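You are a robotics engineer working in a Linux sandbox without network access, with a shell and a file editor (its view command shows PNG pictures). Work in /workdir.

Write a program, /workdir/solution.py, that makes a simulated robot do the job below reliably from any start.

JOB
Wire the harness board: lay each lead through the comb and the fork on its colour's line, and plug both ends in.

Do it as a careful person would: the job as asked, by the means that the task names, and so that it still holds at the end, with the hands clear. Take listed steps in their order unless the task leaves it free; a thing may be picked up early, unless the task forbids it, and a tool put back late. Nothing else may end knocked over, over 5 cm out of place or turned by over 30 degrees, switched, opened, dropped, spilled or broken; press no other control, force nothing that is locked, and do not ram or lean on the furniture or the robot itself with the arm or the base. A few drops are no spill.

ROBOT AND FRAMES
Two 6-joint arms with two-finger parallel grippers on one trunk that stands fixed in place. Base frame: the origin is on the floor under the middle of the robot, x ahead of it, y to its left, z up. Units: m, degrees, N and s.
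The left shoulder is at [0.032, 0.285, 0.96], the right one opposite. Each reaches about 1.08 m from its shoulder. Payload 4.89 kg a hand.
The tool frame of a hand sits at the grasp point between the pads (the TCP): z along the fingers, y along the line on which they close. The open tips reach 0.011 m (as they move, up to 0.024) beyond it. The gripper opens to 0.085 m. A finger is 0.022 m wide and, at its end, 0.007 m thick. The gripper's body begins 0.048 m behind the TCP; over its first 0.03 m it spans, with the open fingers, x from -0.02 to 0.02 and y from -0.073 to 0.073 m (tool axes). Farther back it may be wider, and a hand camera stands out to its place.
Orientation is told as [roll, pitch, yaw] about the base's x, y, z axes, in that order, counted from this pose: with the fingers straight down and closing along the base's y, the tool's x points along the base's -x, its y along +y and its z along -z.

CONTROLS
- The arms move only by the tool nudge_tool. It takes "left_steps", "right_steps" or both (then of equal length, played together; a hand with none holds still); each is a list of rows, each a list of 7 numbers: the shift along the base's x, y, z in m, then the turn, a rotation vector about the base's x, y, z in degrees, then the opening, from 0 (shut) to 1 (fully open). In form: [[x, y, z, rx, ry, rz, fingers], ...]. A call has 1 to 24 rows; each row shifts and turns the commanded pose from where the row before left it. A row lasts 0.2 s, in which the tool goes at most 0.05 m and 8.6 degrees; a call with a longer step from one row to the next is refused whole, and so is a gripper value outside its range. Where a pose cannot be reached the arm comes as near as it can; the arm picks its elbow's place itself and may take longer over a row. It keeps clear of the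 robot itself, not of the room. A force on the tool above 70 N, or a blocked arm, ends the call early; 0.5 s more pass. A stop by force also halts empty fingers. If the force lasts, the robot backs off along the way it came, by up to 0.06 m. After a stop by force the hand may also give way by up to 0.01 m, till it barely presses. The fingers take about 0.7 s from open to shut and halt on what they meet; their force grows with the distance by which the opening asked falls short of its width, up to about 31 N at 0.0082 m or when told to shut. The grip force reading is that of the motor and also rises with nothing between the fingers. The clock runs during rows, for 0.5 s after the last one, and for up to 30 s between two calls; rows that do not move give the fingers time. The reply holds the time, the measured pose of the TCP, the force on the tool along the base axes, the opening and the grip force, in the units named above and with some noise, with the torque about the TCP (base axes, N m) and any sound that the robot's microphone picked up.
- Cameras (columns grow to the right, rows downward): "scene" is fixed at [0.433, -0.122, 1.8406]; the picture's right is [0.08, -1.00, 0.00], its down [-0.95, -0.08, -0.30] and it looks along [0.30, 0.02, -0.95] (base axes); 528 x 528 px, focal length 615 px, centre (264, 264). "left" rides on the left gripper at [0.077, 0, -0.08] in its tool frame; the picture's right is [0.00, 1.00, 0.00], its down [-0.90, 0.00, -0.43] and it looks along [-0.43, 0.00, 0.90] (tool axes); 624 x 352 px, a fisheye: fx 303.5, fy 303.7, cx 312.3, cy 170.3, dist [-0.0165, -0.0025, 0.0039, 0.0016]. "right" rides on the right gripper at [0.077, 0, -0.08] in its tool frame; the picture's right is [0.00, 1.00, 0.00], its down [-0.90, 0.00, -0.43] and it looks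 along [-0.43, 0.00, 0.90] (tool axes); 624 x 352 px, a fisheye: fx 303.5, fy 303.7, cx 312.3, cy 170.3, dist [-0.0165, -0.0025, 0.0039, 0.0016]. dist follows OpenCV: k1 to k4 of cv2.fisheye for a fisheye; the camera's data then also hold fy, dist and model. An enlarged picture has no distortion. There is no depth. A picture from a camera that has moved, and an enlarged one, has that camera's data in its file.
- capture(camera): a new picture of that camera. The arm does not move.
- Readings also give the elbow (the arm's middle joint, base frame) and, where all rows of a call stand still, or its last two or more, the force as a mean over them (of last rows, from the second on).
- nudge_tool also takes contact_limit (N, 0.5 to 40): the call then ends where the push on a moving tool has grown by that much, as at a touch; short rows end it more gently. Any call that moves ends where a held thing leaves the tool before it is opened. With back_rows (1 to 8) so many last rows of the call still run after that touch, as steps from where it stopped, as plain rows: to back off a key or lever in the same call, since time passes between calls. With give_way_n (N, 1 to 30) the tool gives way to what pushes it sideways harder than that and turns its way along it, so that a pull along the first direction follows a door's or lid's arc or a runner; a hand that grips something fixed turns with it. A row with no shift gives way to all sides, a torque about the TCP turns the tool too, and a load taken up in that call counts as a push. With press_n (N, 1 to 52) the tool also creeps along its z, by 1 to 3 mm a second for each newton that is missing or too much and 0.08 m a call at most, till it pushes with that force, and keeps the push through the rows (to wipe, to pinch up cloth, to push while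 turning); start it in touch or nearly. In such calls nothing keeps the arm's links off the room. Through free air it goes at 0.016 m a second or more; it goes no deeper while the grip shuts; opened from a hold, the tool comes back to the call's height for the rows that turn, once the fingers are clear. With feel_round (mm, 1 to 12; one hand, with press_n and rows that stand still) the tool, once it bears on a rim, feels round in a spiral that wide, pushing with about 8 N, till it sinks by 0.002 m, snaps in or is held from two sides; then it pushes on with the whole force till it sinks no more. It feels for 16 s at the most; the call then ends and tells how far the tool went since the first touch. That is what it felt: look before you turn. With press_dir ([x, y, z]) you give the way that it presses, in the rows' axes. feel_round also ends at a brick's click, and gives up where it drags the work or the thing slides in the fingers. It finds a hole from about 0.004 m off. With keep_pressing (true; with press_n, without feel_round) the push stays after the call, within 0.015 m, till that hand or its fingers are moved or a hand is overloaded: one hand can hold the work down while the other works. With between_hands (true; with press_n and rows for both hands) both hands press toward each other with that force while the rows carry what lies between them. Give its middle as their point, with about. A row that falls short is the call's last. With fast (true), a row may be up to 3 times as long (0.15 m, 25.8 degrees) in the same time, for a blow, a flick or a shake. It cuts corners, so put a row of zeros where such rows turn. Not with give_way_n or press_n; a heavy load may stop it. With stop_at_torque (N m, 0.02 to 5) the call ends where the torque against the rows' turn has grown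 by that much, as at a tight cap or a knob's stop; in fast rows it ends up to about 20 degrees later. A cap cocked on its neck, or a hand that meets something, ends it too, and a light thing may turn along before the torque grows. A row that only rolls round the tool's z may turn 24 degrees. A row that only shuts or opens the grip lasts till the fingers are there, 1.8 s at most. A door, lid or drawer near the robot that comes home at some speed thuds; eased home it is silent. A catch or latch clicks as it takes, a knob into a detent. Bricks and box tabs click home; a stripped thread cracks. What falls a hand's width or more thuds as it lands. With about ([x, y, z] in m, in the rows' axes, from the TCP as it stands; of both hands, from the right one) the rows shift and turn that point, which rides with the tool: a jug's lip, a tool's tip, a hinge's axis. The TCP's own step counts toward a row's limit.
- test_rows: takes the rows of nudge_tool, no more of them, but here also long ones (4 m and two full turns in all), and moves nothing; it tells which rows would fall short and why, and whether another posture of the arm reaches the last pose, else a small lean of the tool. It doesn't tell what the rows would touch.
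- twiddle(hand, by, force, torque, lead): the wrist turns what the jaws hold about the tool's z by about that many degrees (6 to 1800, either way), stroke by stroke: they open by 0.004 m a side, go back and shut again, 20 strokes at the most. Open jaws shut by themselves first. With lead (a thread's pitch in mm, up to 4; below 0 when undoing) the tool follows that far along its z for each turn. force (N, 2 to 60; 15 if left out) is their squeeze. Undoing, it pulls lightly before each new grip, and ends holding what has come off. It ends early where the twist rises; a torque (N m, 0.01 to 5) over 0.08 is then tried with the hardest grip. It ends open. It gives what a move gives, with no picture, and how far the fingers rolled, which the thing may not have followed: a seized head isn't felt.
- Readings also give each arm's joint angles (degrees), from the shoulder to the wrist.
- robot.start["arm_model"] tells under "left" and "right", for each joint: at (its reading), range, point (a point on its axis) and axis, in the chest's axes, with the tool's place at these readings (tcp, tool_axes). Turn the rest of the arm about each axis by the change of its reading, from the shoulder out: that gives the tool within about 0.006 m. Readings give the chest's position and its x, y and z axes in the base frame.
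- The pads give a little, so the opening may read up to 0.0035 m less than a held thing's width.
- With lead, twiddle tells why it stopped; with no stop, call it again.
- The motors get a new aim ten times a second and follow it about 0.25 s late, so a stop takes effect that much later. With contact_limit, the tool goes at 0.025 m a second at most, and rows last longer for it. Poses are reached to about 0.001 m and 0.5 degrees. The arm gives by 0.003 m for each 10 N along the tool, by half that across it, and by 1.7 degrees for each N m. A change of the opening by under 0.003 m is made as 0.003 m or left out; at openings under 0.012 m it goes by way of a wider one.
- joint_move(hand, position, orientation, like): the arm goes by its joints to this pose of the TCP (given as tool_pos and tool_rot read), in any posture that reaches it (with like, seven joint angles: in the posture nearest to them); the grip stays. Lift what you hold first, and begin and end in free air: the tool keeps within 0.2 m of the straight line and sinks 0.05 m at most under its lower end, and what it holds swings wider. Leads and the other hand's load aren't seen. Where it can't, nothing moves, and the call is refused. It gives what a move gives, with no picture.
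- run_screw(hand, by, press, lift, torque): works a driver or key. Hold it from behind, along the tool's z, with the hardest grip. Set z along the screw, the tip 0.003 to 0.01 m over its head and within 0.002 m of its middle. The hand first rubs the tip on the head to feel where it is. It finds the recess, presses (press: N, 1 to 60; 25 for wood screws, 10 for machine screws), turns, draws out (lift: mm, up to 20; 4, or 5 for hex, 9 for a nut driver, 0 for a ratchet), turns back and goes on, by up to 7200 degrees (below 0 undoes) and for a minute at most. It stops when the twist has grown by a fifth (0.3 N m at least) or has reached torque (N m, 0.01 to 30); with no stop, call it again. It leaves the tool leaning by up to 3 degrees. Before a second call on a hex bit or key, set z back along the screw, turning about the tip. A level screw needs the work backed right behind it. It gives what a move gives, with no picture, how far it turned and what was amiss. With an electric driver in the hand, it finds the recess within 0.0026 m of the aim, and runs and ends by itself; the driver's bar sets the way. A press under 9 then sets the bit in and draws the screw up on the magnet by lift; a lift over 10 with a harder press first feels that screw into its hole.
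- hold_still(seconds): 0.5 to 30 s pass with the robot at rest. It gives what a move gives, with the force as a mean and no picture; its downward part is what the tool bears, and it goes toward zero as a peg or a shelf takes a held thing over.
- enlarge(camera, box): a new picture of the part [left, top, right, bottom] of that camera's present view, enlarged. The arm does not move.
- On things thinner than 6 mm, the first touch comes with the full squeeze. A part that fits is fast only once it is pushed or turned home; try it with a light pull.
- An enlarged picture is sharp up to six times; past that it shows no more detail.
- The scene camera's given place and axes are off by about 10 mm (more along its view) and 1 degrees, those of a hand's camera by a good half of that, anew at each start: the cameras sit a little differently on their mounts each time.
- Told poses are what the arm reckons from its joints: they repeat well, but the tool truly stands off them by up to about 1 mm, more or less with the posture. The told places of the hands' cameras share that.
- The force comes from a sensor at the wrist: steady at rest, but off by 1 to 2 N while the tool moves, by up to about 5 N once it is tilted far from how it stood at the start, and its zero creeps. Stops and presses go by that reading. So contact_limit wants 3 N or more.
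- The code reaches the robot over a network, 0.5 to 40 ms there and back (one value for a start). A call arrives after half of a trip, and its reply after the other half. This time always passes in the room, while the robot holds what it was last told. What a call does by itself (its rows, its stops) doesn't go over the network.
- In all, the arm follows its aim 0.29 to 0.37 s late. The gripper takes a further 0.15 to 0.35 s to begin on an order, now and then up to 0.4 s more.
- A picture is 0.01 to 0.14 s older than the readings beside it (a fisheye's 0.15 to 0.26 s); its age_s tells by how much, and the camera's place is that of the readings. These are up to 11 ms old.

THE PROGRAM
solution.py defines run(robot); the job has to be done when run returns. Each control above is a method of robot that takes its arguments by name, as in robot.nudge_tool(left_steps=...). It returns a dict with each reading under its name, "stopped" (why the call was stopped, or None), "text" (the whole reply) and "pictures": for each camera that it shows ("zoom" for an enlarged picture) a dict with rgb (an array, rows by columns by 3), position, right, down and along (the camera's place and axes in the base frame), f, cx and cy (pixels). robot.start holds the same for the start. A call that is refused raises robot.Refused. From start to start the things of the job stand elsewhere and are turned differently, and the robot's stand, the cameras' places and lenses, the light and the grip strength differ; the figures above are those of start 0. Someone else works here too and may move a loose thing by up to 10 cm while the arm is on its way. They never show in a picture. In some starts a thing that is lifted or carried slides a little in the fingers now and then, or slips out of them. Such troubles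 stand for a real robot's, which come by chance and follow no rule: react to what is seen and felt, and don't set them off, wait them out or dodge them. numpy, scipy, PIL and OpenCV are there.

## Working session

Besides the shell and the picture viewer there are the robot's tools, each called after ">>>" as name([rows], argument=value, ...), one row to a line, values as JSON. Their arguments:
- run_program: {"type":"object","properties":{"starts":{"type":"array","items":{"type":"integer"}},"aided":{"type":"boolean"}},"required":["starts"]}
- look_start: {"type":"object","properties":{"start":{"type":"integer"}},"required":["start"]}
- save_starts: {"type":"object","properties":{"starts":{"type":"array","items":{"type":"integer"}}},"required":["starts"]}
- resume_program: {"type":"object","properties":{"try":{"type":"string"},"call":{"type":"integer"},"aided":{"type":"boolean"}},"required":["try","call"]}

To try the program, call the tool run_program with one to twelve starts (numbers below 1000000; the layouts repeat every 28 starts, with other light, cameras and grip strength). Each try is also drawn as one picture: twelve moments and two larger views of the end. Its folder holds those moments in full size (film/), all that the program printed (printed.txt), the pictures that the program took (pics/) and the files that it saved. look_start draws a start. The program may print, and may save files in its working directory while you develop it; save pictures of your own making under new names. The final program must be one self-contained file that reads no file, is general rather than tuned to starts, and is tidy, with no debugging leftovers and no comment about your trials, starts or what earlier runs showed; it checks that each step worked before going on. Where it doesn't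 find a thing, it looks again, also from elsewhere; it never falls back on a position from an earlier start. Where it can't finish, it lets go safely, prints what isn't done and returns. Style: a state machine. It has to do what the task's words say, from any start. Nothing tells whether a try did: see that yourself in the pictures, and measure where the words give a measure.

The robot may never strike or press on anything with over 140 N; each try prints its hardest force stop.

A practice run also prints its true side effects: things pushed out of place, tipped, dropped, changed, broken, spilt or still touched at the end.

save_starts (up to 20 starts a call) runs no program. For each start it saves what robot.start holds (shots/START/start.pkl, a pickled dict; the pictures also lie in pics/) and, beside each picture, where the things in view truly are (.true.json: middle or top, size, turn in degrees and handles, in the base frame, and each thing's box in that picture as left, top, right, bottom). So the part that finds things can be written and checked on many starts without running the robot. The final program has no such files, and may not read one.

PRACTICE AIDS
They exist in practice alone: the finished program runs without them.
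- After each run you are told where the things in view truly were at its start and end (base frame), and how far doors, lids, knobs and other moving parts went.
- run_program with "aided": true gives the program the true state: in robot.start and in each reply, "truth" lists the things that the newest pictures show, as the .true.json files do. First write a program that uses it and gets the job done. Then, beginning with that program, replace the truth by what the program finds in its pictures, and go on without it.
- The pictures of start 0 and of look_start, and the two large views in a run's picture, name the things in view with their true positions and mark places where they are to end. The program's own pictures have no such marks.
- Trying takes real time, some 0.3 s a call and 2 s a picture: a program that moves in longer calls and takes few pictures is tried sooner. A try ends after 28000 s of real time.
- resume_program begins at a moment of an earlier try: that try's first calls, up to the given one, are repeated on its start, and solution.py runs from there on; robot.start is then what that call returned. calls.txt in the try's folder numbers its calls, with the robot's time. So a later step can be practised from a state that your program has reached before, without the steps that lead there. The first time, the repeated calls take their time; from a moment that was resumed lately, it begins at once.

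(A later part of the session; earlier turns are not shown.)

```bash
cd /workdir; cat src/f_machine.py
```

```text
# --------------------------------------------------------------------------
# The state machine
# --------------------------------------------------------------------------

PARKED, PARKED_GAP = Pose((0.38, 0.50, 1.05), attitude(60)), 40 * MM
SEARCHES = [(PARKED, "scene"), (Pose((0.25, 0.62, 1.05), attitude(60)), "scene"),
            (Pose((0.55, 0.20, 1.20), attitude(0)), "left"), (Pose((0.55, 0.20, 1.20), attitude(0)), "right")]
TILES = [mm(x, y, 0) for x in (200, -100) for y in (400, 0, -400)]
TILE_WIDTH = 0.42
END_OF = {"left": "junction", "right": "holder"}
STANDOFF = 24 * MM
PUSH_FORCE, PULL_FORCE, TAUT_FORCE = 28.0, 2.5, 5.0
PULLS = mm(3, 4.5, 6, 7.5)
CATENARY = 0.55
LAY_HEIGHTS = [mm(60, 22), mm(48, -5)]
WATCH_Y, WATCH_Z = 150 * MM, 260 * MM
CURLS = [((30, 40, 40, 30), mm(50, 42, 35, 32)), ((35, 35, 35, 25), mm(60, 50, 48, 42)),
         ((10, 0, 0, 0), mm(60, 50, 48, 42))]
IN_SLOT = SLOT_PITCH / 2 - MM
PULLING_HOOKS, HOLDING_HOOKS, PUSHING_HOOKS = (40,), (40, 30), (30, 20, 12)
DRAW_FORCE, CORD_GIVE, EASY_STRETCH = 36.0, 1.2 * MM, 55 * MM
CARRY_Z = 130 * MM
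FRONT_X, LANDING, DANGLE = -128 * MM, mm(-45, 410, 0), 15 * MM
HANDY_HOLDS = 24
MAX_SETBACKS = 18
MAX_RELOCATIONS = 4
MAX_CHART_PULLS, MAX_CHART_MOVES = 15, 25
MAX_BALKS = 2
MAX_STEPS = 500


def plug_at(boot, way, pitch=0.0):
    """The plug with its boot's end at this place and its nose along a level way, raised by pitch."""
    return Pose(boot, turn((bearing(way) - 90) * EZ) @ turn(pitch * EX)) @ Pose(-BOOT_END)


class Wiring:
    """Each state is a method that returns the next state; whatever goes wrong leads to recover."""

    def __init__(self, robot):
        self.rig = Rig(robot)
        self.overview = None
        self.bench = None
        self.line = None
        self.seated = {line: set() for line in LINES}
        self.lifted = set()
        self.wired = set()
        self.setbacks = collections.Counter()
        self.loose = {}
        self.held = {}
        self.awkward = set()
        self.relocations = collections.Counter()
        self.balks = []
        self.failed_lays = collections.Counter()
        self.caught = set()
        self.easy_draws = collections.Counter()
        self.chart_home = None
        self.chart_moves = 0
        self.pushed_corners = []
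        self.disturbed = False

    def run(self):
        state = self.find_board
        for _ in range(MAX_STEPS):
            try:
                state = state()
            except Exception as trouble:
                self.note(trouble)
                state = self.recover
            if state is None:
                break
        else:
            self.free(HANDS)
            self.park()
        missing = [line.name for line in LINES if line not in self.wired]
        print("Not wired: " + ", ".join(missing) if missing else "All four leads are wired.")
        if self.chart_off_home(50 * MM, 30):
            print("The wiring chart is not back in its place.")

    def note(self, setback):
        print(f"{self.line.name if self.line else 'board'}: {setback}")
        self.setbacks[self.line] += 1

    def balk(self, hands, why, count=1):
        """Notes vain attempts at these hands' plugs where they lie, and gives the Trouble to raise."""
        self.balks += count * [(self.line, self.loose[hand].p) for hand in hands if hand in self.loose]
        return Trouble(why)

    def defiant(self, plug):
        """Whether this loose plug has defied the fingers where it lies."""
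        return sum(line is self.line and length(place - plug.p) < 25 * MM for line, place in self.balks) >= MAX_BALKS

    # Moves and looks that several states share

    def move(self, paths, gaps=None, **options):
        """A move that has to go through, with no plug lost on the way."""
        stopped = self.rig.move(paths, gaps, **options)
        if any(self.rig.gap(hand) < 10 * MM for hand in self.held):
            raise Trouble("a plug has slipped out of the fingers")
        if self.rig.heard("pop"):
            raise Trouble("a plug has been pulled out")
        if stopped:
            raise Trouble(stopped)

    def park(self, left=PARKED):
        """Takes the left hand to a pose in the base frame and the right one to its mirror image, if they are empty."""
        right = Pose(left.p * (1, -1, 1), attitude(-yaw_and_lean(left.R)[0]))
        paths = {hand: [self.rig.board.inv() @ pose] for hand, pose in zip(HANDS, (left, right)) if hand not in self.held}
        for _ in range(3):
            if not self.rig.move(paths, {hand: PARKED_GAP for hand in paths}, settle=1):
                break

    def overlook(self):
        """Overlapping views of the bench from the scene camera."""
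        size = np.array(self.overview.rgb.shape[1::-1])
        half = size.min() / 5
        bench = self.overview.pixels(np.array([(x, y, 0.0) for x, y in itertools.product(*np.linspace(*BENCH_AREA, 20).T)]))
        middles = map(np.array, itertools.product(*np.linspace(half, size - half, 3).T))
        return [self.rig.zoom("scene", middle, half) for middle in middles
                if np.abs(bench - middle).max(axis=1).min() < 0.7 * half]

    def scout(self):
        """Views of the whole bench from the hands' cameras."""
        views = []
        for tile in TILES:
            hand = "left" if tile[1] >= 0 else "right"
            self.move({hand: [self.rig.within_reach(hand, looking_at(tile, TILE_WIDTH, attitude(0)), tile)]}, settle=2)
            views.append(self.rig.enlarge(hand, tile, TILE_WIDTH))
        self.park()
        return views

    def plug_of(self, hand):
        """Where the plug that is this hand's business is now."""
        if hand in self.held:
            return self.rig.tool(hand) @ self.held[hand]
        return self.loose.get(hand) or self.line.seat(END_OF[hand])

    def room(self, hand, with_chart=True):
        others = [plug for other, plug in self.loose.items() if other != hand]
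        return Room(self.rig, hand, self.bench.relief(self.line, others, with_chart))

    def spots(self, hand, room, near, change=0.0):
        return room.spots(near, self.plug_of(OTHER[hand]), self.line.cord_length, bool(self.seated[self.line]), change)

    def holding(self, hand, plug):
        """The tool pose that puts the held plug there, leaned if the arm needs it."""
        return self.rig.within_reach(hand, plug @ self.held[hand].inv(), plug(BOOT_END))

    def trailing(self, corners, height):
        """The right hand's pose from which the cord hangs in a flat catenary.

        The cord runs from a plug's boot over the corners, and passes the last one at this height.
        """
        legs = np.diff(level(np.array(corners)), axis=0)
        distance, way = np.linalg.norm(legs, axis=1).sum(), unit(legs[-1])
        first = (height - corners[0][2]) / distance - distance / CATENARY / 2
        last = math.asinh(self.line.cord_length / CATENARY + math.sinh(first))
        boot = (level(corners[-1]) + (CATENARY * (last - first) - distance) * way
                + (corners[0][2] + CATENARY * (math.cosh(last) - math.cosh(first))) * EZ)
        return self.holding("right", plug_at(boot, way, min(25.0, math.degrees(math.atan(math.sinh(last))))))

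    def descend(self, tools, touch=3.5):
        """Lowers the fingers the last bit, stopping at a touch."""
        stopped = self.rig.move({hand: [tool] for hand, tool in tools.items()}, step=3 * MM, contact_limit=touch)
        if any(length(self.rig.tool(hand).p - tool.p) > 6 * MM for hand, tool in tools.items()):
            raise self.balk([hand for hand in tools if hand in (stopped or "")], "something is in the fingers' way")

    def shut(self, plugs, width):
        """Shuts each hand on its plug."""
        self.rig.grip(plugs, 0.0)
        gripped = [hand for hand in plugs if abs(self.rig.gap(hand) - width) < 2.5 * MM]
        for hand in gripped:
            self.held[hand] = squared(self.rig.tool(hand).inv() @ plugs[hand])
            self.loose.pop(hand, None)
        if len(gripped) < len(plugs):
            raise self.balk(set(plugs) - set(gripped), "the fingers have missed a plug")

    def let_go(self, hand, gap):
        """Opens the fingers and lifts them clear."""
        self.rig.grip([hand], gap)
        self.held.pop(hand, None)
        self.lift_clear(hand)

    def lift_clear(self, hand):
        clear = backed(self.rig.tool(hand), 25 * MM)
        self.rig.go(hand, clear, self.rig.within_reach(hand, clear.shifted(max(0.0, HOVER - clear.p[2]) * EZ)))

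    def put_down(self, hand, room, way):
        """Sets the plug down and opens as wide as there is room, since its cord may turn it."""
        self.move({hand: way[:-1]}, step=25 * MM, **({"contact_limit": TAUT_FORCE} if self.seated[self.line] else {}))
        self.rig.go(hand, way[-1].shifted(-1.5 * MM * EZ), step=3 * MM, contact_limit=3.5)
        plug, width = self.plug_of(hand), round(self.rig.gap(hand), 3)
        self.let_go(hand, next((gap for gap in width + mm(24, 18, 12) if room.allows(way[-1], gap)), width + 8 * MM))
        self.loose[hand] = flat_plug(plug.p, bearing(plug.R[:, 1]))

    def set_aside(self, hand):
        """Puts the held plug down: near at hand if its lead is plugged in, else in front of the board."""
        room, tool, plug = self.room(hand), self.rig.tool(hand), self.plug_of(hand)
        near = plug if self.seated[self.line] else Pose((FRONT_X, plug.p[1], 0.0), plug.R)
        ways = (room.way_to(spot, tool, plug, self.rig.gap(hand)) for spot in self.spots(hand, room, near))
        way = next(filter(None, ways), None)
        if way is None:
            raise Trouble("there is no room")
        self.put_down(hand, room, way)

    def free(self, hands):
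        """Puts down what these hands hold, at worst right below them, and lifts them clear."""
        if len(self.held) == 2:
            tools = {hand: self.rig.tool(hand) for hand in HANDS}
            self.rig.move({hand: [Pose((x, tool.p[1], max(tool.p[2], CARRY_Z)), tool.R) for x in (tool.p[0], FRONT_X)]
                           for hand, tool in tools.items()}, contact_limit=10)
        for hand in hands:
            try:
                if hand in self.held:
                    self.set_aside(hand)
                elif self.rig.tool(hand).p[2] < HOVER:
                    self.rig.go(hand, backed(self.rig.tool(hand), 12 * MM))
                    self.let_go(hand, max(self.rig.gap(hand), GRASP_GAP))
            except Trouble as trouble:
                print(f"while freeing the {hand} hand: {trouble}")
            if hand in self.held:
                height = self.plug_of(hand).p[2] - TABLE_Z
                self.rig.go(hand, self.rig.tool(hand).shifted(-height * EZ), contact_limit=3.5)
                self.let_go(hand, self.rig.gap(hand) + 8 * MM)

    def reach_down(self, hand, tool, gap):
        self.move({hand: [backed(tool, APPROACH).shifted(40 * MM * EZ), backed(tool, APPROACH)]}, {hand: gap})
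        self.descend({hand: backed(tool, -2 * MM)})

    def pick(self, hand, room, spots):
        """Takes a loose plug so that it can be put on one of the spots, and gives the way there."""
        plug, spots = self.loose[hand], list(spots)
        holds = room.holds(plug)
        plans = ((tool, width, room.way_to(spot, tool, plug, width))
                 for tier in (holds[:HANDY_HOLDS], holds[HANDY_HOLDS:]) for spot in spots for tool, width in tier)
        tool, width, way = next((plan for plan in plans if plan[2]), (None, None, None))
        if way is None:
            raise self.balk([hand], "a plug lies where it cannot be taken", MAX_BALKS)
        self.reach_down(hand, tool, width + 6 * MM)
        self.shut({hand: plug}, width)
        return way

    def nip(self, hand, room, spots):
        """Moves a loose plug to the first of the spots to which there is a way."""
        self.relocations[self.line, hand] += 1
        if self.relocations[self.line, hand] % MAX_RELOCATIONS == 0:
            raise self.balk([hand], "a plug does not stay where it is put", MAX_BALKS)
        self.put_down(hand, room, self.pick(hand, room, spots))

    def front_spots(self, hand):
        """Where this hand may leave its plug for the other hand when it lays the lead out."""
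        side, room = SIDE[hand], self.room(OTHER[hand])
        landing = flat_plug(LANDING * (1, side, 1), 90 * side)
        for heading in (-90, -60, -30, 0, 30):
            near = flat_plug((FRONT_X, landing.p[1] - side * self.line.cord_length, TABLE_Z), heading * side)
            yield from itertools.islice(room.spots(near, landing, self.line.cord_length, False, 0.0), 6)

    def straddle(self, hand, tool, side):
        """Brings the open fingers astride the chart's edge, by a way round the front of its overhanging panel."""
        ready, here = backed(ajar(tool, side), 70 * MM), self.rig.tool(hand)
        far = backed(ready, 50 * MM).shifted(40 * MM * EZ)
        clear = Pose((min(here.p[0], far.p[0]), here.p[1], max(here.p[2], far.p[2])), here.R)
        self.move({hand: [self.rig.within_reach(hand, clear), far, ready]}, {hand: FULL_GAP})
        self.descend({hand: ajar(tool, side)}, 8)

    def withdraw(self, hand, side):
        """Takes the fingers off the chart's edge."""
        loose = backed(ajar(self.rig.tool(hand), side), 12 * MM)
        clear = backed(loose, 60 * MM)
        self.move({hand: [loose, clear, clear.shifted(40 * MM * EZ)]}, step=20 * MM)

    def chart_way(self, hand, goal, hooks):
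        """Tool poses that slide the chart's edge on this hand's side toward a goal, as far as there is reach."""
        room, chart = self.room(hand, with_chart=False), self.bench.chart
        step = (chart.inv() @ goal).six()
        ways = (room.chart_holds([chart @ Pose.of(share * step) for share in np.linspace(0, far, 5)], hand, hooks)
                for far in (1.0, 0.75, 0.5, 0.3))
        return next(filter(None, ways), None)

    def chart_off_home(self, shift=25 * MM, angle=12):
        """Whether the chart has been moved by the robot and stands this far off its place."""
        if not self.chart_moves or self.bench.chart is None:
            return False
        off = self.chart_home.inv() @ self.bench.chart
        return length(off(CHART_MIDDLE) - CHART_MIDDLE) > shift or length(turn_vector(off.R)) > angle

    def chart_push(self):
        """A hand and its way to push the chart back toward its place, or None; a push that was in vain is not repeated."""
        offsets = {}
        for hand in HANDS:
            corner = (self.chart_home.inv() @ self.bench.chart)(SIDE[hand] * CHART_HALF * EY)
            if all(length(corner - earlier) > 15 * MM for earlier in self.pushed_corners):
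                offsets[hand] = max(-corner[0], SIDE[hand] * corner[1] - CHART_HALF), corner
        for hand, (offset, corner) in sorted(offsets.items(), key=lambda item: -item[1][0]):
            way = offset > 15 * MM and self.chart_way(hand, self.chart_home, PUSHING_HOOKS)
            if way:
                self.pushed_corners.append(corner)
< truncated lines 300-510 >
...nctools.partial(self.fetch, hand))
        choices = handy or plugs
        plug = choices[self.setbacks[self.line] % len(choices)]
        hand = "left" if self.rig.board(plug.p)[1] > 0 else "right"
        self.loose = dict(zip((hand, OTHER[hand]), [plug] + [other for other in plugs if other is not plug]))
        if handy:
            return functools.partial(self.look, [hand], functools.partial(self.fetch, hand))
        if len(plugs) < 2:
            raise Trouble("a plug is not to be seen")
        return functools.partial(self.tug, hand)

    def look(self, hands=None, then=None):
        """Hovers over the lead's loose plugs and measures them closely."""
        hands = hands or list(self.loose)
        rooms = {hand: self.room(hand) for hand in hands}
        unseen = list(hands)
        for swing in (0, 40, -40):
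            self.move({hand: [rooms[hand].lookout(self.loose[hand], swing)] for hand in unseen},
                      {hand: GRASP_GAP for hand in unseen}, settle=2)
            for hand in list(unseen):
                guess = self.loose[hand]
                view = self.rig.enlarge(hand, guess.p, 0.09)
                if length(guess.p - self.line.seat(END_OF[hand]).p) < 35 * MM and sticks_in(view, self.line, END_OF[hand]):
                    self.seated[self.line].add(END_OF[hand])
                    return functools.partial(self.unplug, hand, self.plug_junction) if hand == "left" else self.choose
                plug = locate_plug(view, self.line.channel, guess)
                if plug is not None and length(plug.p - guess.p) < 15 * MM:
                    unseen.remove(hand)
                elif self.disturbed:
                    return self.survey
                self.loose[hand] = plug or guess
            if not unseen:
                self.awkward = {hand for hand in hands if rooms[hand].grasp(self.loose[hand]) is None}
                return then or (self.relocate if self.awkward else self.grasp)
        raise self.balk(unseen, "a plug is not where it was")

    def unsnag(self):
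        """Takes the next step toward freeing a cord that is caught in the slit along the chart's foot.

        It is drawn out at the slit's nearer end while the other hand holds the chart there.  Where that
        hand cannot reach, the plug is first brought forward and the chart's corner swung after it.
        """
        hand, chart = self.bench.snag(self.line, True), self.bench.chart
        plug, room, far_room = self.loose[hand], self.room(hand), self.room(OTHER[hand], with_chart=False)
        stops = far_room.chart_holds([chart], hand, HOLDING_HOOKS)
        draw = stops and room.draw(plug, stops[0])
        if draw:
            return functools.partial(self.draw_out, hand, stops[0], *draw)
        if stops or plug.p[0] > BOARD_HALF[0] + 100 * MM:
            places = [(x, np.clip(plug.p[1], -0.38, 0.38), TABLE_Z + BODY_HALF[2]) for x in BOARD_HALF[0] + mm(32, 45, 58)]
            spots = [flat_plug(place, 90 * SIDE[hand]) for place in places if length(place - plug.p) > 12 * MM]
            self.chart_moves += 1
            self.nip(hand, room, spots)
            return self.survey
        goals = (swung(chart, hand).shifted(-SIDE[hand] * inward * EY) for inward in mm(*range(10, 160, 10)))
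        goal = next((goal for goal in goals if far_room.chart_holds([goal], hand, HOLDING_HOOKS, 20 * MM)), None)
        way = goal and self.chart_way(hand, goal, PULLING_HOOKS)
        if way is None or self.chart_moves >= MAX_CHART_PULLS:
            raise Trouble("the chart does not come within reach")
        return functools.partial(self.slide_chart, hand, way)

    def draw_out(self, hand, stop, tool, way):
        """Pulls the plug away along the chart's foot until its cord has come easily for a good stretch."""
        self.reach_down(hand, backed(tool, MM), COLLAR_GAP)
        self.rig.grip([hand], 0.0)
        if not MM < self.rig.gap(hand) < 2 * BODY_HALF[2]:
            raise self.balk([hand], "the fingers have missed a plug")
        self.chart_moves, self.pushed_corners = self.chart_moves + 1, []
        self.move({hand: way[:1]})
        self.straddle(OTHER[hand], stop, hand)
        idle, easy = self.rig.force(hand), 0.0
        for pose in way[1:]:
            stopped = self.rig.go(hand, pose, step=3 * MM, settle=2, loaded=True)
            pull = length(self.rig.force(hand) - idle)
            easy = easy + DRAW_STROKE if pull < 3.5 and self.rig.gap(hand) > MM else 0.0
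            if stopped or pull > DRAW_FORCE or easy > EASY_STRETCH:
                break
        eased = self.rig.tool(hand).shifted(-SIDE[hand] * pull * CORD_GIVE * EY)
        down = Pose((BOARD_HALF[0] + 32 * MM, eased.p[1], TABLE_Z + FINGERTIP + 4 * MM), eased.R)
        self.rig.go(hand, eased, step=5 * MM)
        self.withdraw(OTHER[hand], hand)
        self.rig.go(hand, Pose(level(down.p) + eased.p * EZ, down.R), down, step=5 * MM, contact_limit=TAUT_FORCE)
        self.let_go(hand, CORD_GAP)
        if easy < EASY_STRETCH:
            raise Trouble("the cord has not come out of the chart's foot")
        self.caught.remove(self.line)
        self.easy_draws[self.line] += 1
        return self.survey

    def slide_chart(self, hand, way):
        """Slides the chart along the table by its edge on this hand's side."""
        self.chart_moves += 1
        self.straddle(hand, way[0], hand)
        self.rig.go(hand, *way, step=5 * MM, contact_limit=10)
        self.withdraw(hand, hand)
        return self.survey

    def relocate(self):
        """Moves a plug that cannot be grasped as it lies to a spot where it can."""
        hand = max(self.awkward, key=lambda hand: self.loose[hand].p[0])
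        room, change = self.room(hand), self.relocations[self.line, hand] % MAX_RELOCATIONS * 20 * MM
        self.nip(hand, room, self.spots(hand, room, self.loose[hand], change))
        self.disturbed = True
        return self.look

    def tug(self, hand):
        """Brings a plug that the fingers cannot get at out into the open by its cord."""
        self.balks.clear()
        plug, cord = self.loose[hand], self.bench.cords[self.line]
        if length(cord[0] - plug.p) > length(cord[-1] - plug.p):
            cord = cord[::-1]
        room = Room(self.rig, hand, self.bench.relief(self.line, list(self.loose.values())))
        spots = list(self.spots(hand, room, plug))
        plans = ((tool, room.way_by_cord(spot, tool, plug)) for tool in room.cord_holds(cord) for spot in spots)
        tool, way = next((plan for plan in plans if plan[1]), (None, None))
        if way is None:
            raise Trouble("a cord lies where it cannot be taken")
        self.reach_down(hand, backed(tool, 2 * MM), CORD_GAP)
        self.rig.grip([hand], 0.0)
        self.rig.go(hand, *way, step=5 * MM, contact_limit=TAUT_FORCE)
        self.let_go(hand, CORD_GAP)
        return self.survey

    def fetch(self, hand):
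        """Picks the lead up by this hand's plug alone."""
        self.pick(hand, self.room(hand), self.front_spots(hand))
        return self.lay_out

    def lay_out(self):
        """Hoists the lead by the one plug in hand and lays it out afresh.

        The other plug is let down beyond the board's end; the held one goes in front of the board, for the other hand.
        """
        (hand, held), = self.held.items()
        side, cord_length = SIDE[hand], self.line.cord_length
        self.lifted.add(self.line)
        self.loose, self.balks = {}, []
        room, landing = self.room(hand), LANDING * (1, side, 1)
        ways = (room.way_to(spot, spot.shifted(HOVER * EZ) @ held.inv(), spot.shifted(HOVER * EZ), self.rig.gap(hand))
                for spot in self.front_spots(hand))
        way = next(filter(None, ways), None)
        if way is None:
            raise Trouble("there is no room to lay the lead out")

        def hanging(y, height):
            """The tool pose from which the other plug's nose hangs at this height."""
            bend = np.array([landing[0], y, height + cord_length + DANGLE])
            return self.rig.within_reach(hand, way[-1].shifted(bend - (way[-1] @ held)(2 * BOOT_END)), bend, 100)

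        self.park()
        self.move({hand: [backed(self.rig.tool(hand), APPROACH).shifted(40 * MM * EZ)]}, contact_limit=TAUT_FORCE)
        top, here = hanging(0.0, HOVER), self.rig.tool(hand)
        self.move({hand: [Pose(here.p + 0.2 * (top.p - here.p), top.R)]}, step=10 * MM)
        self.move({hand: [top]}, contact_limit=TAUT_FORCE)
        self.move({hand: [hanging(landing[1], HOVER)]}, step=15 * MM, settle=8)
        self.move({hand: [hanging(landing[1], TABLE_Z), hanging(landing[1] - side * 0.1, TABLE_Z - 0.07), way[2]]},
                  step=12 * MM)
        self.put_down(hand, room, way[2:])
        return self.survey

    def grasp(self):
        tools = {hand: self.room(hand).grasp(plug) for hand, plug in self.loose.items()}
        self.move({hand: [backed(tool, 55 * MM), backed(tool, APPROACH)] for hand, tool in tools.items()}, settle=1)
        self.descend(tools)
        self.shut(dict(self.loose), 2 * BODY_HALF[0])
        self.lifted.add(self.line)
        self.move({hand: [self.rig.tool(hand).shifted(45 * MM * EZ)] for hand in tools}, contact_limit=10, settle=1)
        return self.carry if "left" in tools else self.lay_comb

    def carry(self):
        """Lifts the lead clear by both plugs and brings it before the junction, hanging over its comb slot."""
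        line = self.line
        for hand in HANDS:
            self.look_at_hold(hand)
        left, right = (self.plug_of(hand)(BOOT_END) for hand in HANDS)
        ready = line.seat("junction").shifted(-STANDOFF * EY)
        along, way = unit(level(right - left)), unit(level(line.comb - ready(BOOT_END)))
        apart, span = length(right - left), line.cord_length - 12 * MM
        sag = math.sqrt(3 / 8 * apart * max(0.0, line.cord_length - apart))
        height = max(CARRY_Z, PIN_HEIGHT + 25 * MM + sag)
        middle = np.array([((left[0] + right[0]) / 2 + ready.p[0]) / 2, (left[1] + right[1]) / 2, height])
        self.move({hand: [self.holding(hand, self.plug_of(hand).shifted((height - boot[2]) * EZ)),
                          self.holding(hand, plug_at(middle - SIDE[hand] * along * span / 2, -SIDE[hand] * along))]
                   for hand, boot in zip(HANDS, (left, right))}, contact_limit=10)
        above = ready.shifted(0.11 * EZ)
        self.move({"left": [self.holding("left", plug) for plug in (above, ready)],
                   "right": [self.holding("right", plug_at(above(BOOT_END) + span * unit(way + 0.25 * EZ), way, 20)),
                             self.trailing([ready(BOOT_END), line.comb - STANDOFF * EY], PIN_HEIGHT + 28 * MM)]}, step=30 * MM, settle=2)
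        return self.plug_junction

    def plug_junction(self):
        self.plug_in("left")
        return self.lay_comb if self.held else self.survey

    def lay_comb(self):
        self.look_at_hold("right")
        tool = self.rig.tool("right")
        if tool.p[2] < 0.1:
            self.move({"right": [tool.shifted(25 * MM * EZ + 5 * MM * EY)]}, contact_limit=10)
        if not self.lay([self.line.seat("junction")(BOOT_END), self.line.comb]):
            return self.lay_again("the cord does not drop into the comb")
        return self.lay_fork

    def lay_fork(self):
        if not self.lay([self.line.seat("junction")(BOOT_END), self.line.comb, self.line.fork]):
            return self.lay_again("the cord does not drop into the fork")
        return self.lay_slack

    def lay_slack(self):
        """Brings the plug before its holder, turned aside on the way so that the spare cord curls up behind it.

        Pushed straight back, the cord would slide through the fork and arch out of the comb.
        The plug's nose is kept raised, which bends the cord down onto the board.
        """
        line = self.line
        pitches, heights = CURLS[self.failed_lays[line] % len(CURLS)]
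        free = line.cord_length - length(line.comb - line.seat("junction")(BOOT_END)) - length(line.fork - line.comb)
        way, side = unit(line.fork - line.comb), np.sign(line.bow)
        askew = turn(-45 * side * EZ) @ -EY
        ready = line.seat("holder").shifted(STANDOFF * EY)
        boots = [line.fork + (free - 24 * MM) * way, line.fork + 0.8 * free * turn(line.bow * EZ) @ -EY,
                 level(ready(BOOT_END)) + mm(15 * side, -8, 0), level(ready(BOOT_END))]
        plugs = map(plug_at, boots + np.outer(heights, EZ), (way, askew, askew, -EY), pitches)
        with self.kept_in_comb():
            self.move({"right": [self.holding("right", plug) for plug in plugs] + [ready @ self.held["right"].inv()]},
                      step=20 * MM, settle=2)
        if self.strays([line]):
            return self.lay_again("the cord has come out of a slot")
        return self.plug_holder

    def plug_holder(self):
        with self.kept_in_comb():
            self.plug_in("right")
        self.wired.add(self.line)
        return self.survey

    def unplug(self, hand, then):
        """Pulls a plug out of its socket."""
        seat = self.line.seat(END_OF[hand])
        tool, inward = grasps(seat)[0], seat.R[:, 1]
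        self.move({hand: [backed(tool, HOVER), backed(tool, APPROACH)]}, {hand: GRASP_GAP}, settle=1)
        self.descend({hand: tool})
        self.shut({hand: seat}, 2 * BODY_HALF[0])
        self.rig.go(hand, tool.shifted(-STANDOFF * inward), step=2 * MM, contact_limit=40)
        if (tool.p - self.rig.tool(hand).p) @ inward < STANDOFF / 2:
            self.let_go(hand, 27 * MM)
            raise Trouble(f"the plug does not come out of the {END_OF[hand]}")
        self.seated[self.line].discard(END_OF[hand])
        return then

    def inspect(self):
        """Checks that every cord still lies in its slots; one that seems not to is looked at once more."""
        doubtful = self.strays(self.wired) if self.wired else set()
        strays = [line for line in LINES if line in doubtful and self.strays([line])]
        for line in strays:
            self.line = line
            self.note("the cord has come out of a slot")
            self.failed_lays[line] += 1
            self.wired.remove(line)
        self.park()
        return self.survey if strays else None

    def recover(self):
        """Frees the hands; a lead that has been left hanging by one plug is laid out afresh instead."""
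        emptied = [hand for hand in self.held if self.rig.gap(hand) < 1.5 * MM]
        for hand in emptied:
            self.loose[hand] = self.plug_of(hand)
            del self.held[hand]
        self.free([hand for hand in HANDS if not emptied or hand not in self.held])
        if self.held:
            return self.lay_out
        if self.setbacks[None] >= MAX_SETBACKS:
            self.park()
            return None
        return self.survey if self.bench else self.find_board


def run(robot):
    Wiring(robot).run()
```

```bash
cd /workdir; sed -n 296,515p src/f_machine.py
```

```text
        for hand, (offset, corner) in sorted(offsets.items(), key=lambda item: -item[1][0]):
            way = offset > 15 * MM and self.chart_way(hand, self.chart_home, PUSHING_HOOKS)
            if way:
                self.pushed_corners.append(corner)
                return hand, way
        return None

    def look_at_hold(self, hand):
        """Measures how the plug sits in the fingers; gives the view that showed it."""
        tool = self.rig.tool(hand)
        plug = tool @ self.held[hand]
        view = self.rig.enlarge(hand, plug(10 * MM * EY), 75 * MM)
        starts = [plug @ Pose(mm(0, ahead, -lower), turn(pitch * EX))
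                  for pitch in (0, 20, -20) for ahead, lower in ((0, 0), (5, 0), (-5, 0), (0, 4))]
        plug, share = best_plug_fit(view, self.line.channel, starts, spread(mm(0.7, 4, 4), (10, 0.4, 0.4)), tool)
        if share < 0.55:
            raise Trouble("the plug does not sit properly in the fingers")
        self.held[hand] = tool.inv() @ plug
        if self.held[hand].p[2] > FINGERTIP + 4 * MM:
            raise Trouble("the plug has slid to the fingertips")
        return view

    def plug_in(self, hand):
        """Pushes the plug in from the standoff till it snaps home and bears a light pull; another plug in hand goes along."""
        seat = self.line.seat(END_OF[hand])
        inward = seat.R[:, 1]
        followers = {other: self.rig.tool(other).shifted(STANDOFF * inward) for other in self.held if other != hand}

        def at(depth):
            return {name: [pose.shifted(depth * inward)] for name, pose in {hand: home, **followers}.items()}

        for _ in range(4):
            view = self.look_at_hold(hand)
            seen = view.camera.inv() @ self.rig.tool(hand)
            align_view(view, mm(2.4, 1.5, 0.8, 0.5), spread(1.5 * MM, 0.1))
            home = seat @ (view.camera @ seen @ self.held[hand]).inv() @ self.rig.tool(hand)
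            if not clears_board(home(hand_points(2 * BODY_HALF[0]))):
                raise Trouble("the plug has slid too far in the fingers")
            if length(at(-STANDOFF)[hand][0].p - self.rig.tool(hand).p) < 5 * MM:
                self.move(at(-13 * MM), settle=2)
                idle = self.rig.force(hand) @ inward
                self.rig.move(at(14 * MM), step=2 * MM, loaded=True, contact_limit=PUSH_FORCE)
                depth = (self.rig.tool(hand).p - home.p) @ inward
                for pull in PULLS if self.rig.heard("snap") else ():
                    self.move(at(depth - pull), settle=3, loaded=True)
                    if self.rig.force(hand) @ inward - idle > PULL_FORCE:
                        self.move(at(depth - 1.2 * MM))
                        self.seated[self.line].add(END_OF[hand])
                        return self.let_go(hand, 27 * MM)
            self.move(at(-STANDOFF), step=10 * MM, settle=2)
        raise Trouble(f"the plug does not go home in the {END_OF[hand]}")

    @staticmethod
    def watching(x, y=WATCH_Y):
        """The left hand's pose whose camera looks down the board from over this place."""
        R = attitude(90, -45 * EX)
        return Pose(np.array([x, y, WATCH_Z]) - R @ CAMERA_MOUNT.p, R)

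    def lay(self, corners):
        """Sights the cord over the last corner, a slot, and lowers it in; tells whether it went in.

        The cord is stiff and wavy, so the hand's aim is corrected by what the other hand's camera sees.
        """
        *before, gate = corners
        ways = unit(np.diff(level(np.array(corners)), axis=0))
        camera = self.watching(*(gate - min(0.115, WATCH_Y - gate[1]) * ways[-1])[:2])
        aim, wanted = gate.copy(), 6 * MM * (ways[-1] - ways[0])[0]
        over, within = LAY_HEIGHTS[self.failed_lays[self.line] % len(LAY_HEIGHTS)]

        def offset(*heights):
            self.move({"left": [camera] * len(heights),
                       "right": [self.trailing([*before, aim], height) for height in heights]}, step=25 * MM, settle=2)
            view = self.rig.enlarge("left", gate + heights[-1] * EZ, 0.11)
            return cord_offset(view, self.line.channel, gate, heights[-1])

        for _ in range(10):
            seen = offset(over)
            if seen is None:
                break
            aim -= np.clip(1.2 * (seen - wanted), -18 * MM, 18 * MM) * EX
            if abs(seen - wanted) < 4 * MM:
                seen = offset(over, within)
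                if seen is None or abs(seen) < IN_SLOT:
                    return seen is not None
                self.move({"right": [self.trailing([*before, aim], over)]}, step=25 * MM)
                wanted -= math.copysign(5 * MM, seen)
                aim -= math.copysign(6 * MM, seen) * EX
        return False

    def lay_again(self, why):
        self.note(why)
        self.failed_lays[self.line] += 1
        if self.setbacks[self.line] % 3 == 0:
            return self.recover
        return self.lay_comb

    @contextlib.contextmanager
    def kept_in_comb(self):
        """If this cord has failed to stay in before, the left fingers stand over it meanwhile, astride the comb."""
        if self.failed_lays[self.line]:
            tool = Pose(self.line.comb + (3 * CORD_RADIUS + FINGERTIP) * EZ, attitude(0))
            self.move({"left": [backed(tool, HOVER)]}, {"left": 30 * MM}, settle=2)
            self.rig.go("left", tool, step=5 * MM, contact_limit=6)
        try:
            yield
        finally:
            if self.failed_lays[self.line]:
                self.rig.go("left", backed(self.rig.tool("left"), HOVER), step=10 * MM)

    def strays(self, lines):
        """Those of the lines whose cord is not seen to lie in both of its slots.

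        It takes two views to tell; more are taken while a pin or another cord may be in the way.
        """
        tops = {line: PIN_HEIGHT / 2 + 2 * MM * min(self.failed_lays[line], 5) for line in lines}
        doubtful = [(line, gate) for line in lines for gate in (line.comb, line.fork)]
        middle = np.mean([gate for _, gate in doubtful], axis=0)
        views = []
        for x in middle[0] + mm(45, -45, 0, 90, -90):
            self.move({"left": [self.watching(x)]}, settle=2)
            views.append(self.rig.enlarge("left", middle, 0.2))
            doubtful = [(line, gate) for line, gate in doubtful
                        if not any(lies_in(view, views[-1], line.channel, gate, tops[line]) for view in views[:-1])]
            if not doubtful:
                break
        return {line for line, _ in doubtful}

    # States

    def find_board(self):
        """Finds the board roughly, with whichever camera shows all of it."""
        self.line = None
        for place, camera in SEARCHES:
            self.park(place)
            picture = self.rig.robot.capture(camera=camera)["pictures"][camera]
            distance = (picture["position"][2] - np.mean(BENCH_HEIGHTS)) / -picture["along"][2]
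            for board in board_guesses(picture, distance):
                view = View(picture, board.inv() @ told_camera(picture))
                if acquire(view, distance) > 130:
                    self.rig.board, self.overview = board, view if camera == "scene" else None
                    return self.calibrate
        raise Trouble("the board is not to be seen")

    def calibrate(self):
        """Looks at the board from several sides to learn its exact pose and the cameras' errors."""
        rig, shots = self.rig, []
        targets = {"left": mm(0, 215, 10), "right": mm(0, -225, 10)}
        for yaw, lean, distance in ((90, (0, 0), 0.32), (90, (-28, 0), 0.27), (10, (0, -25), 0.25), (-50, (0, -5), 0.26)):
            self.move({hand: [rig.within_reach(hand, looking_at(targets[hand], distance, attitude(
                yaw * SIDE[hand], (lean[0] * SIDE[hand], lean[1], 0))), targets[hand])] for hand in HANDS},
                {hand: FULL_GAP for hand in HANDS}, settle=2)
            for hand in HANDS:
                view = rig.enlarge(hand, targets[hand], 0.3)
                if acquire(view, distance) > 60:
                    mount = rig.told(hand) @ CAMERA_MOUNT
                    shots.append((hand, mount, view.camera @ told_camera(view.picture).inv() @ mount))
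            if shots:
                rig.board, mount_errors, _ = solve_mounts(rig.board, shots)
                rig.mount_error.update(mount_errors)
        if any(sum(shot[0] == hand for shot in shots) < 2 for hand in HANDS):
            raise Trouble("the hands' cameras do not make out the board")
        if self.overview:
            rig.scene_error = rig.board @ self.overview.camera @ told_camera(self.overview.picture).inv()
        return self.survey

    def survey(self):
        """Maps the bench and chooses the next lead: one that is begun, else the topmost and nearest."""
        self.line, self.loose, self.disturbed = None, {}, False
        self.park()
        views = self.overlook() if self.overview else self.scout()
        for line, ends in self.seated.items():
            ends -= {end for end in ends if not shows_seated(views, line, end)}
        self.wired = {line for line in self.wired if len(self.seated[line]) == 2}
        todo = [line for line in LINES if line not in self.wired and self.setbacks[line] < MAX_SETBACKS]
        bench = Bench(views, self.seated)
        if any(len(bench.plugs[line]) + len(self.seated[line]) < 2 for line in todo):
            bench = Bench(self.scout() + views, self.seated)
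        self.bench, self.chart_home = bench, self.chart_home or bench.chart
        self.caught = {line for line in todo
                       if (line in self.caught or not self.chart_moves) and bench.snag(line, line in self.caught)}
        push = not self.caught and self.chart_moves < MAX_CHART_MOVES and self.chart_off_home() and self.chart_push()
        if push:
            return functools.partial(self.slide_chart, *push)
        self.caught |= {line for line in todo if self.easy_draws[line] == 1 and bench.snag(line, True)}
        if not todo:
            return self.inspect
        found = [line for line in todo if bench.plugs[line] or self.seated[line]]
        if not found:
            self.setbacks.update(todo)
            raise Trouble("no loose lead is to be seen")
        self.line = min(found, key=lambda line: (
            line not in self.lifted,
            bench.burden(line) + 0.2 * self.setbacks[line] + (line in self.caught) * (-0.9 if self.chart_moves else 1.9),
            max((plug.p[0] for plug in bench.plugs[line]), default=0.0)))
        return self.choose

    def choose(self):
        """Decides how to get hold of the lead."""
        plugs, seated = self.bench.plugs[self.line], self.seated[self.line]
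        if "holder" in seated:
            return functools.partial(self.unplug, "right", self.lay_comb if "junction" in seated else self.recover)
        self.loose = dict(zip(HANDS[-len(plugs):], plugs))
        handy = [plug for plug in plugs if not self.defiant(plug)]
        snag = self.line in self.caught and self.bench.snag(self.line, True)
        if snag in self.loose:
            return (functools.partial(self.tug, snag) if self.defiant(self.loose[snag])
                    else functools.partial(self.look, [snag], self.unsnag))
        if seated:
            return self.look if handy else functools.partial(self.unplug, "left", self.lay_out)
        if len(handy) == 2 and plugs[0].p[1] - plugs[1].p[1] > HANDS_APART:
            over = [line for line in self.caught if self.bench.burden(self.line, [line]) >= 1]
            if not over:
                return self.look
            hand = OTHER[self.bench.snag(over[0], True)]
            return functools.partial(self.look, [hand], functools.partial(self.fetch, hand))
        choices = handy or plugs
        plug = choices[self.setbacks[self.line] % len(choices)]
        hand = "left" if self.rig.board(plug.p)[1] > 0 else "right"
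        self.loose = dict(zip((hand, OTHER[hand]), [plug] + [other for other in plugs if other is not plug]))
        if handy:
```

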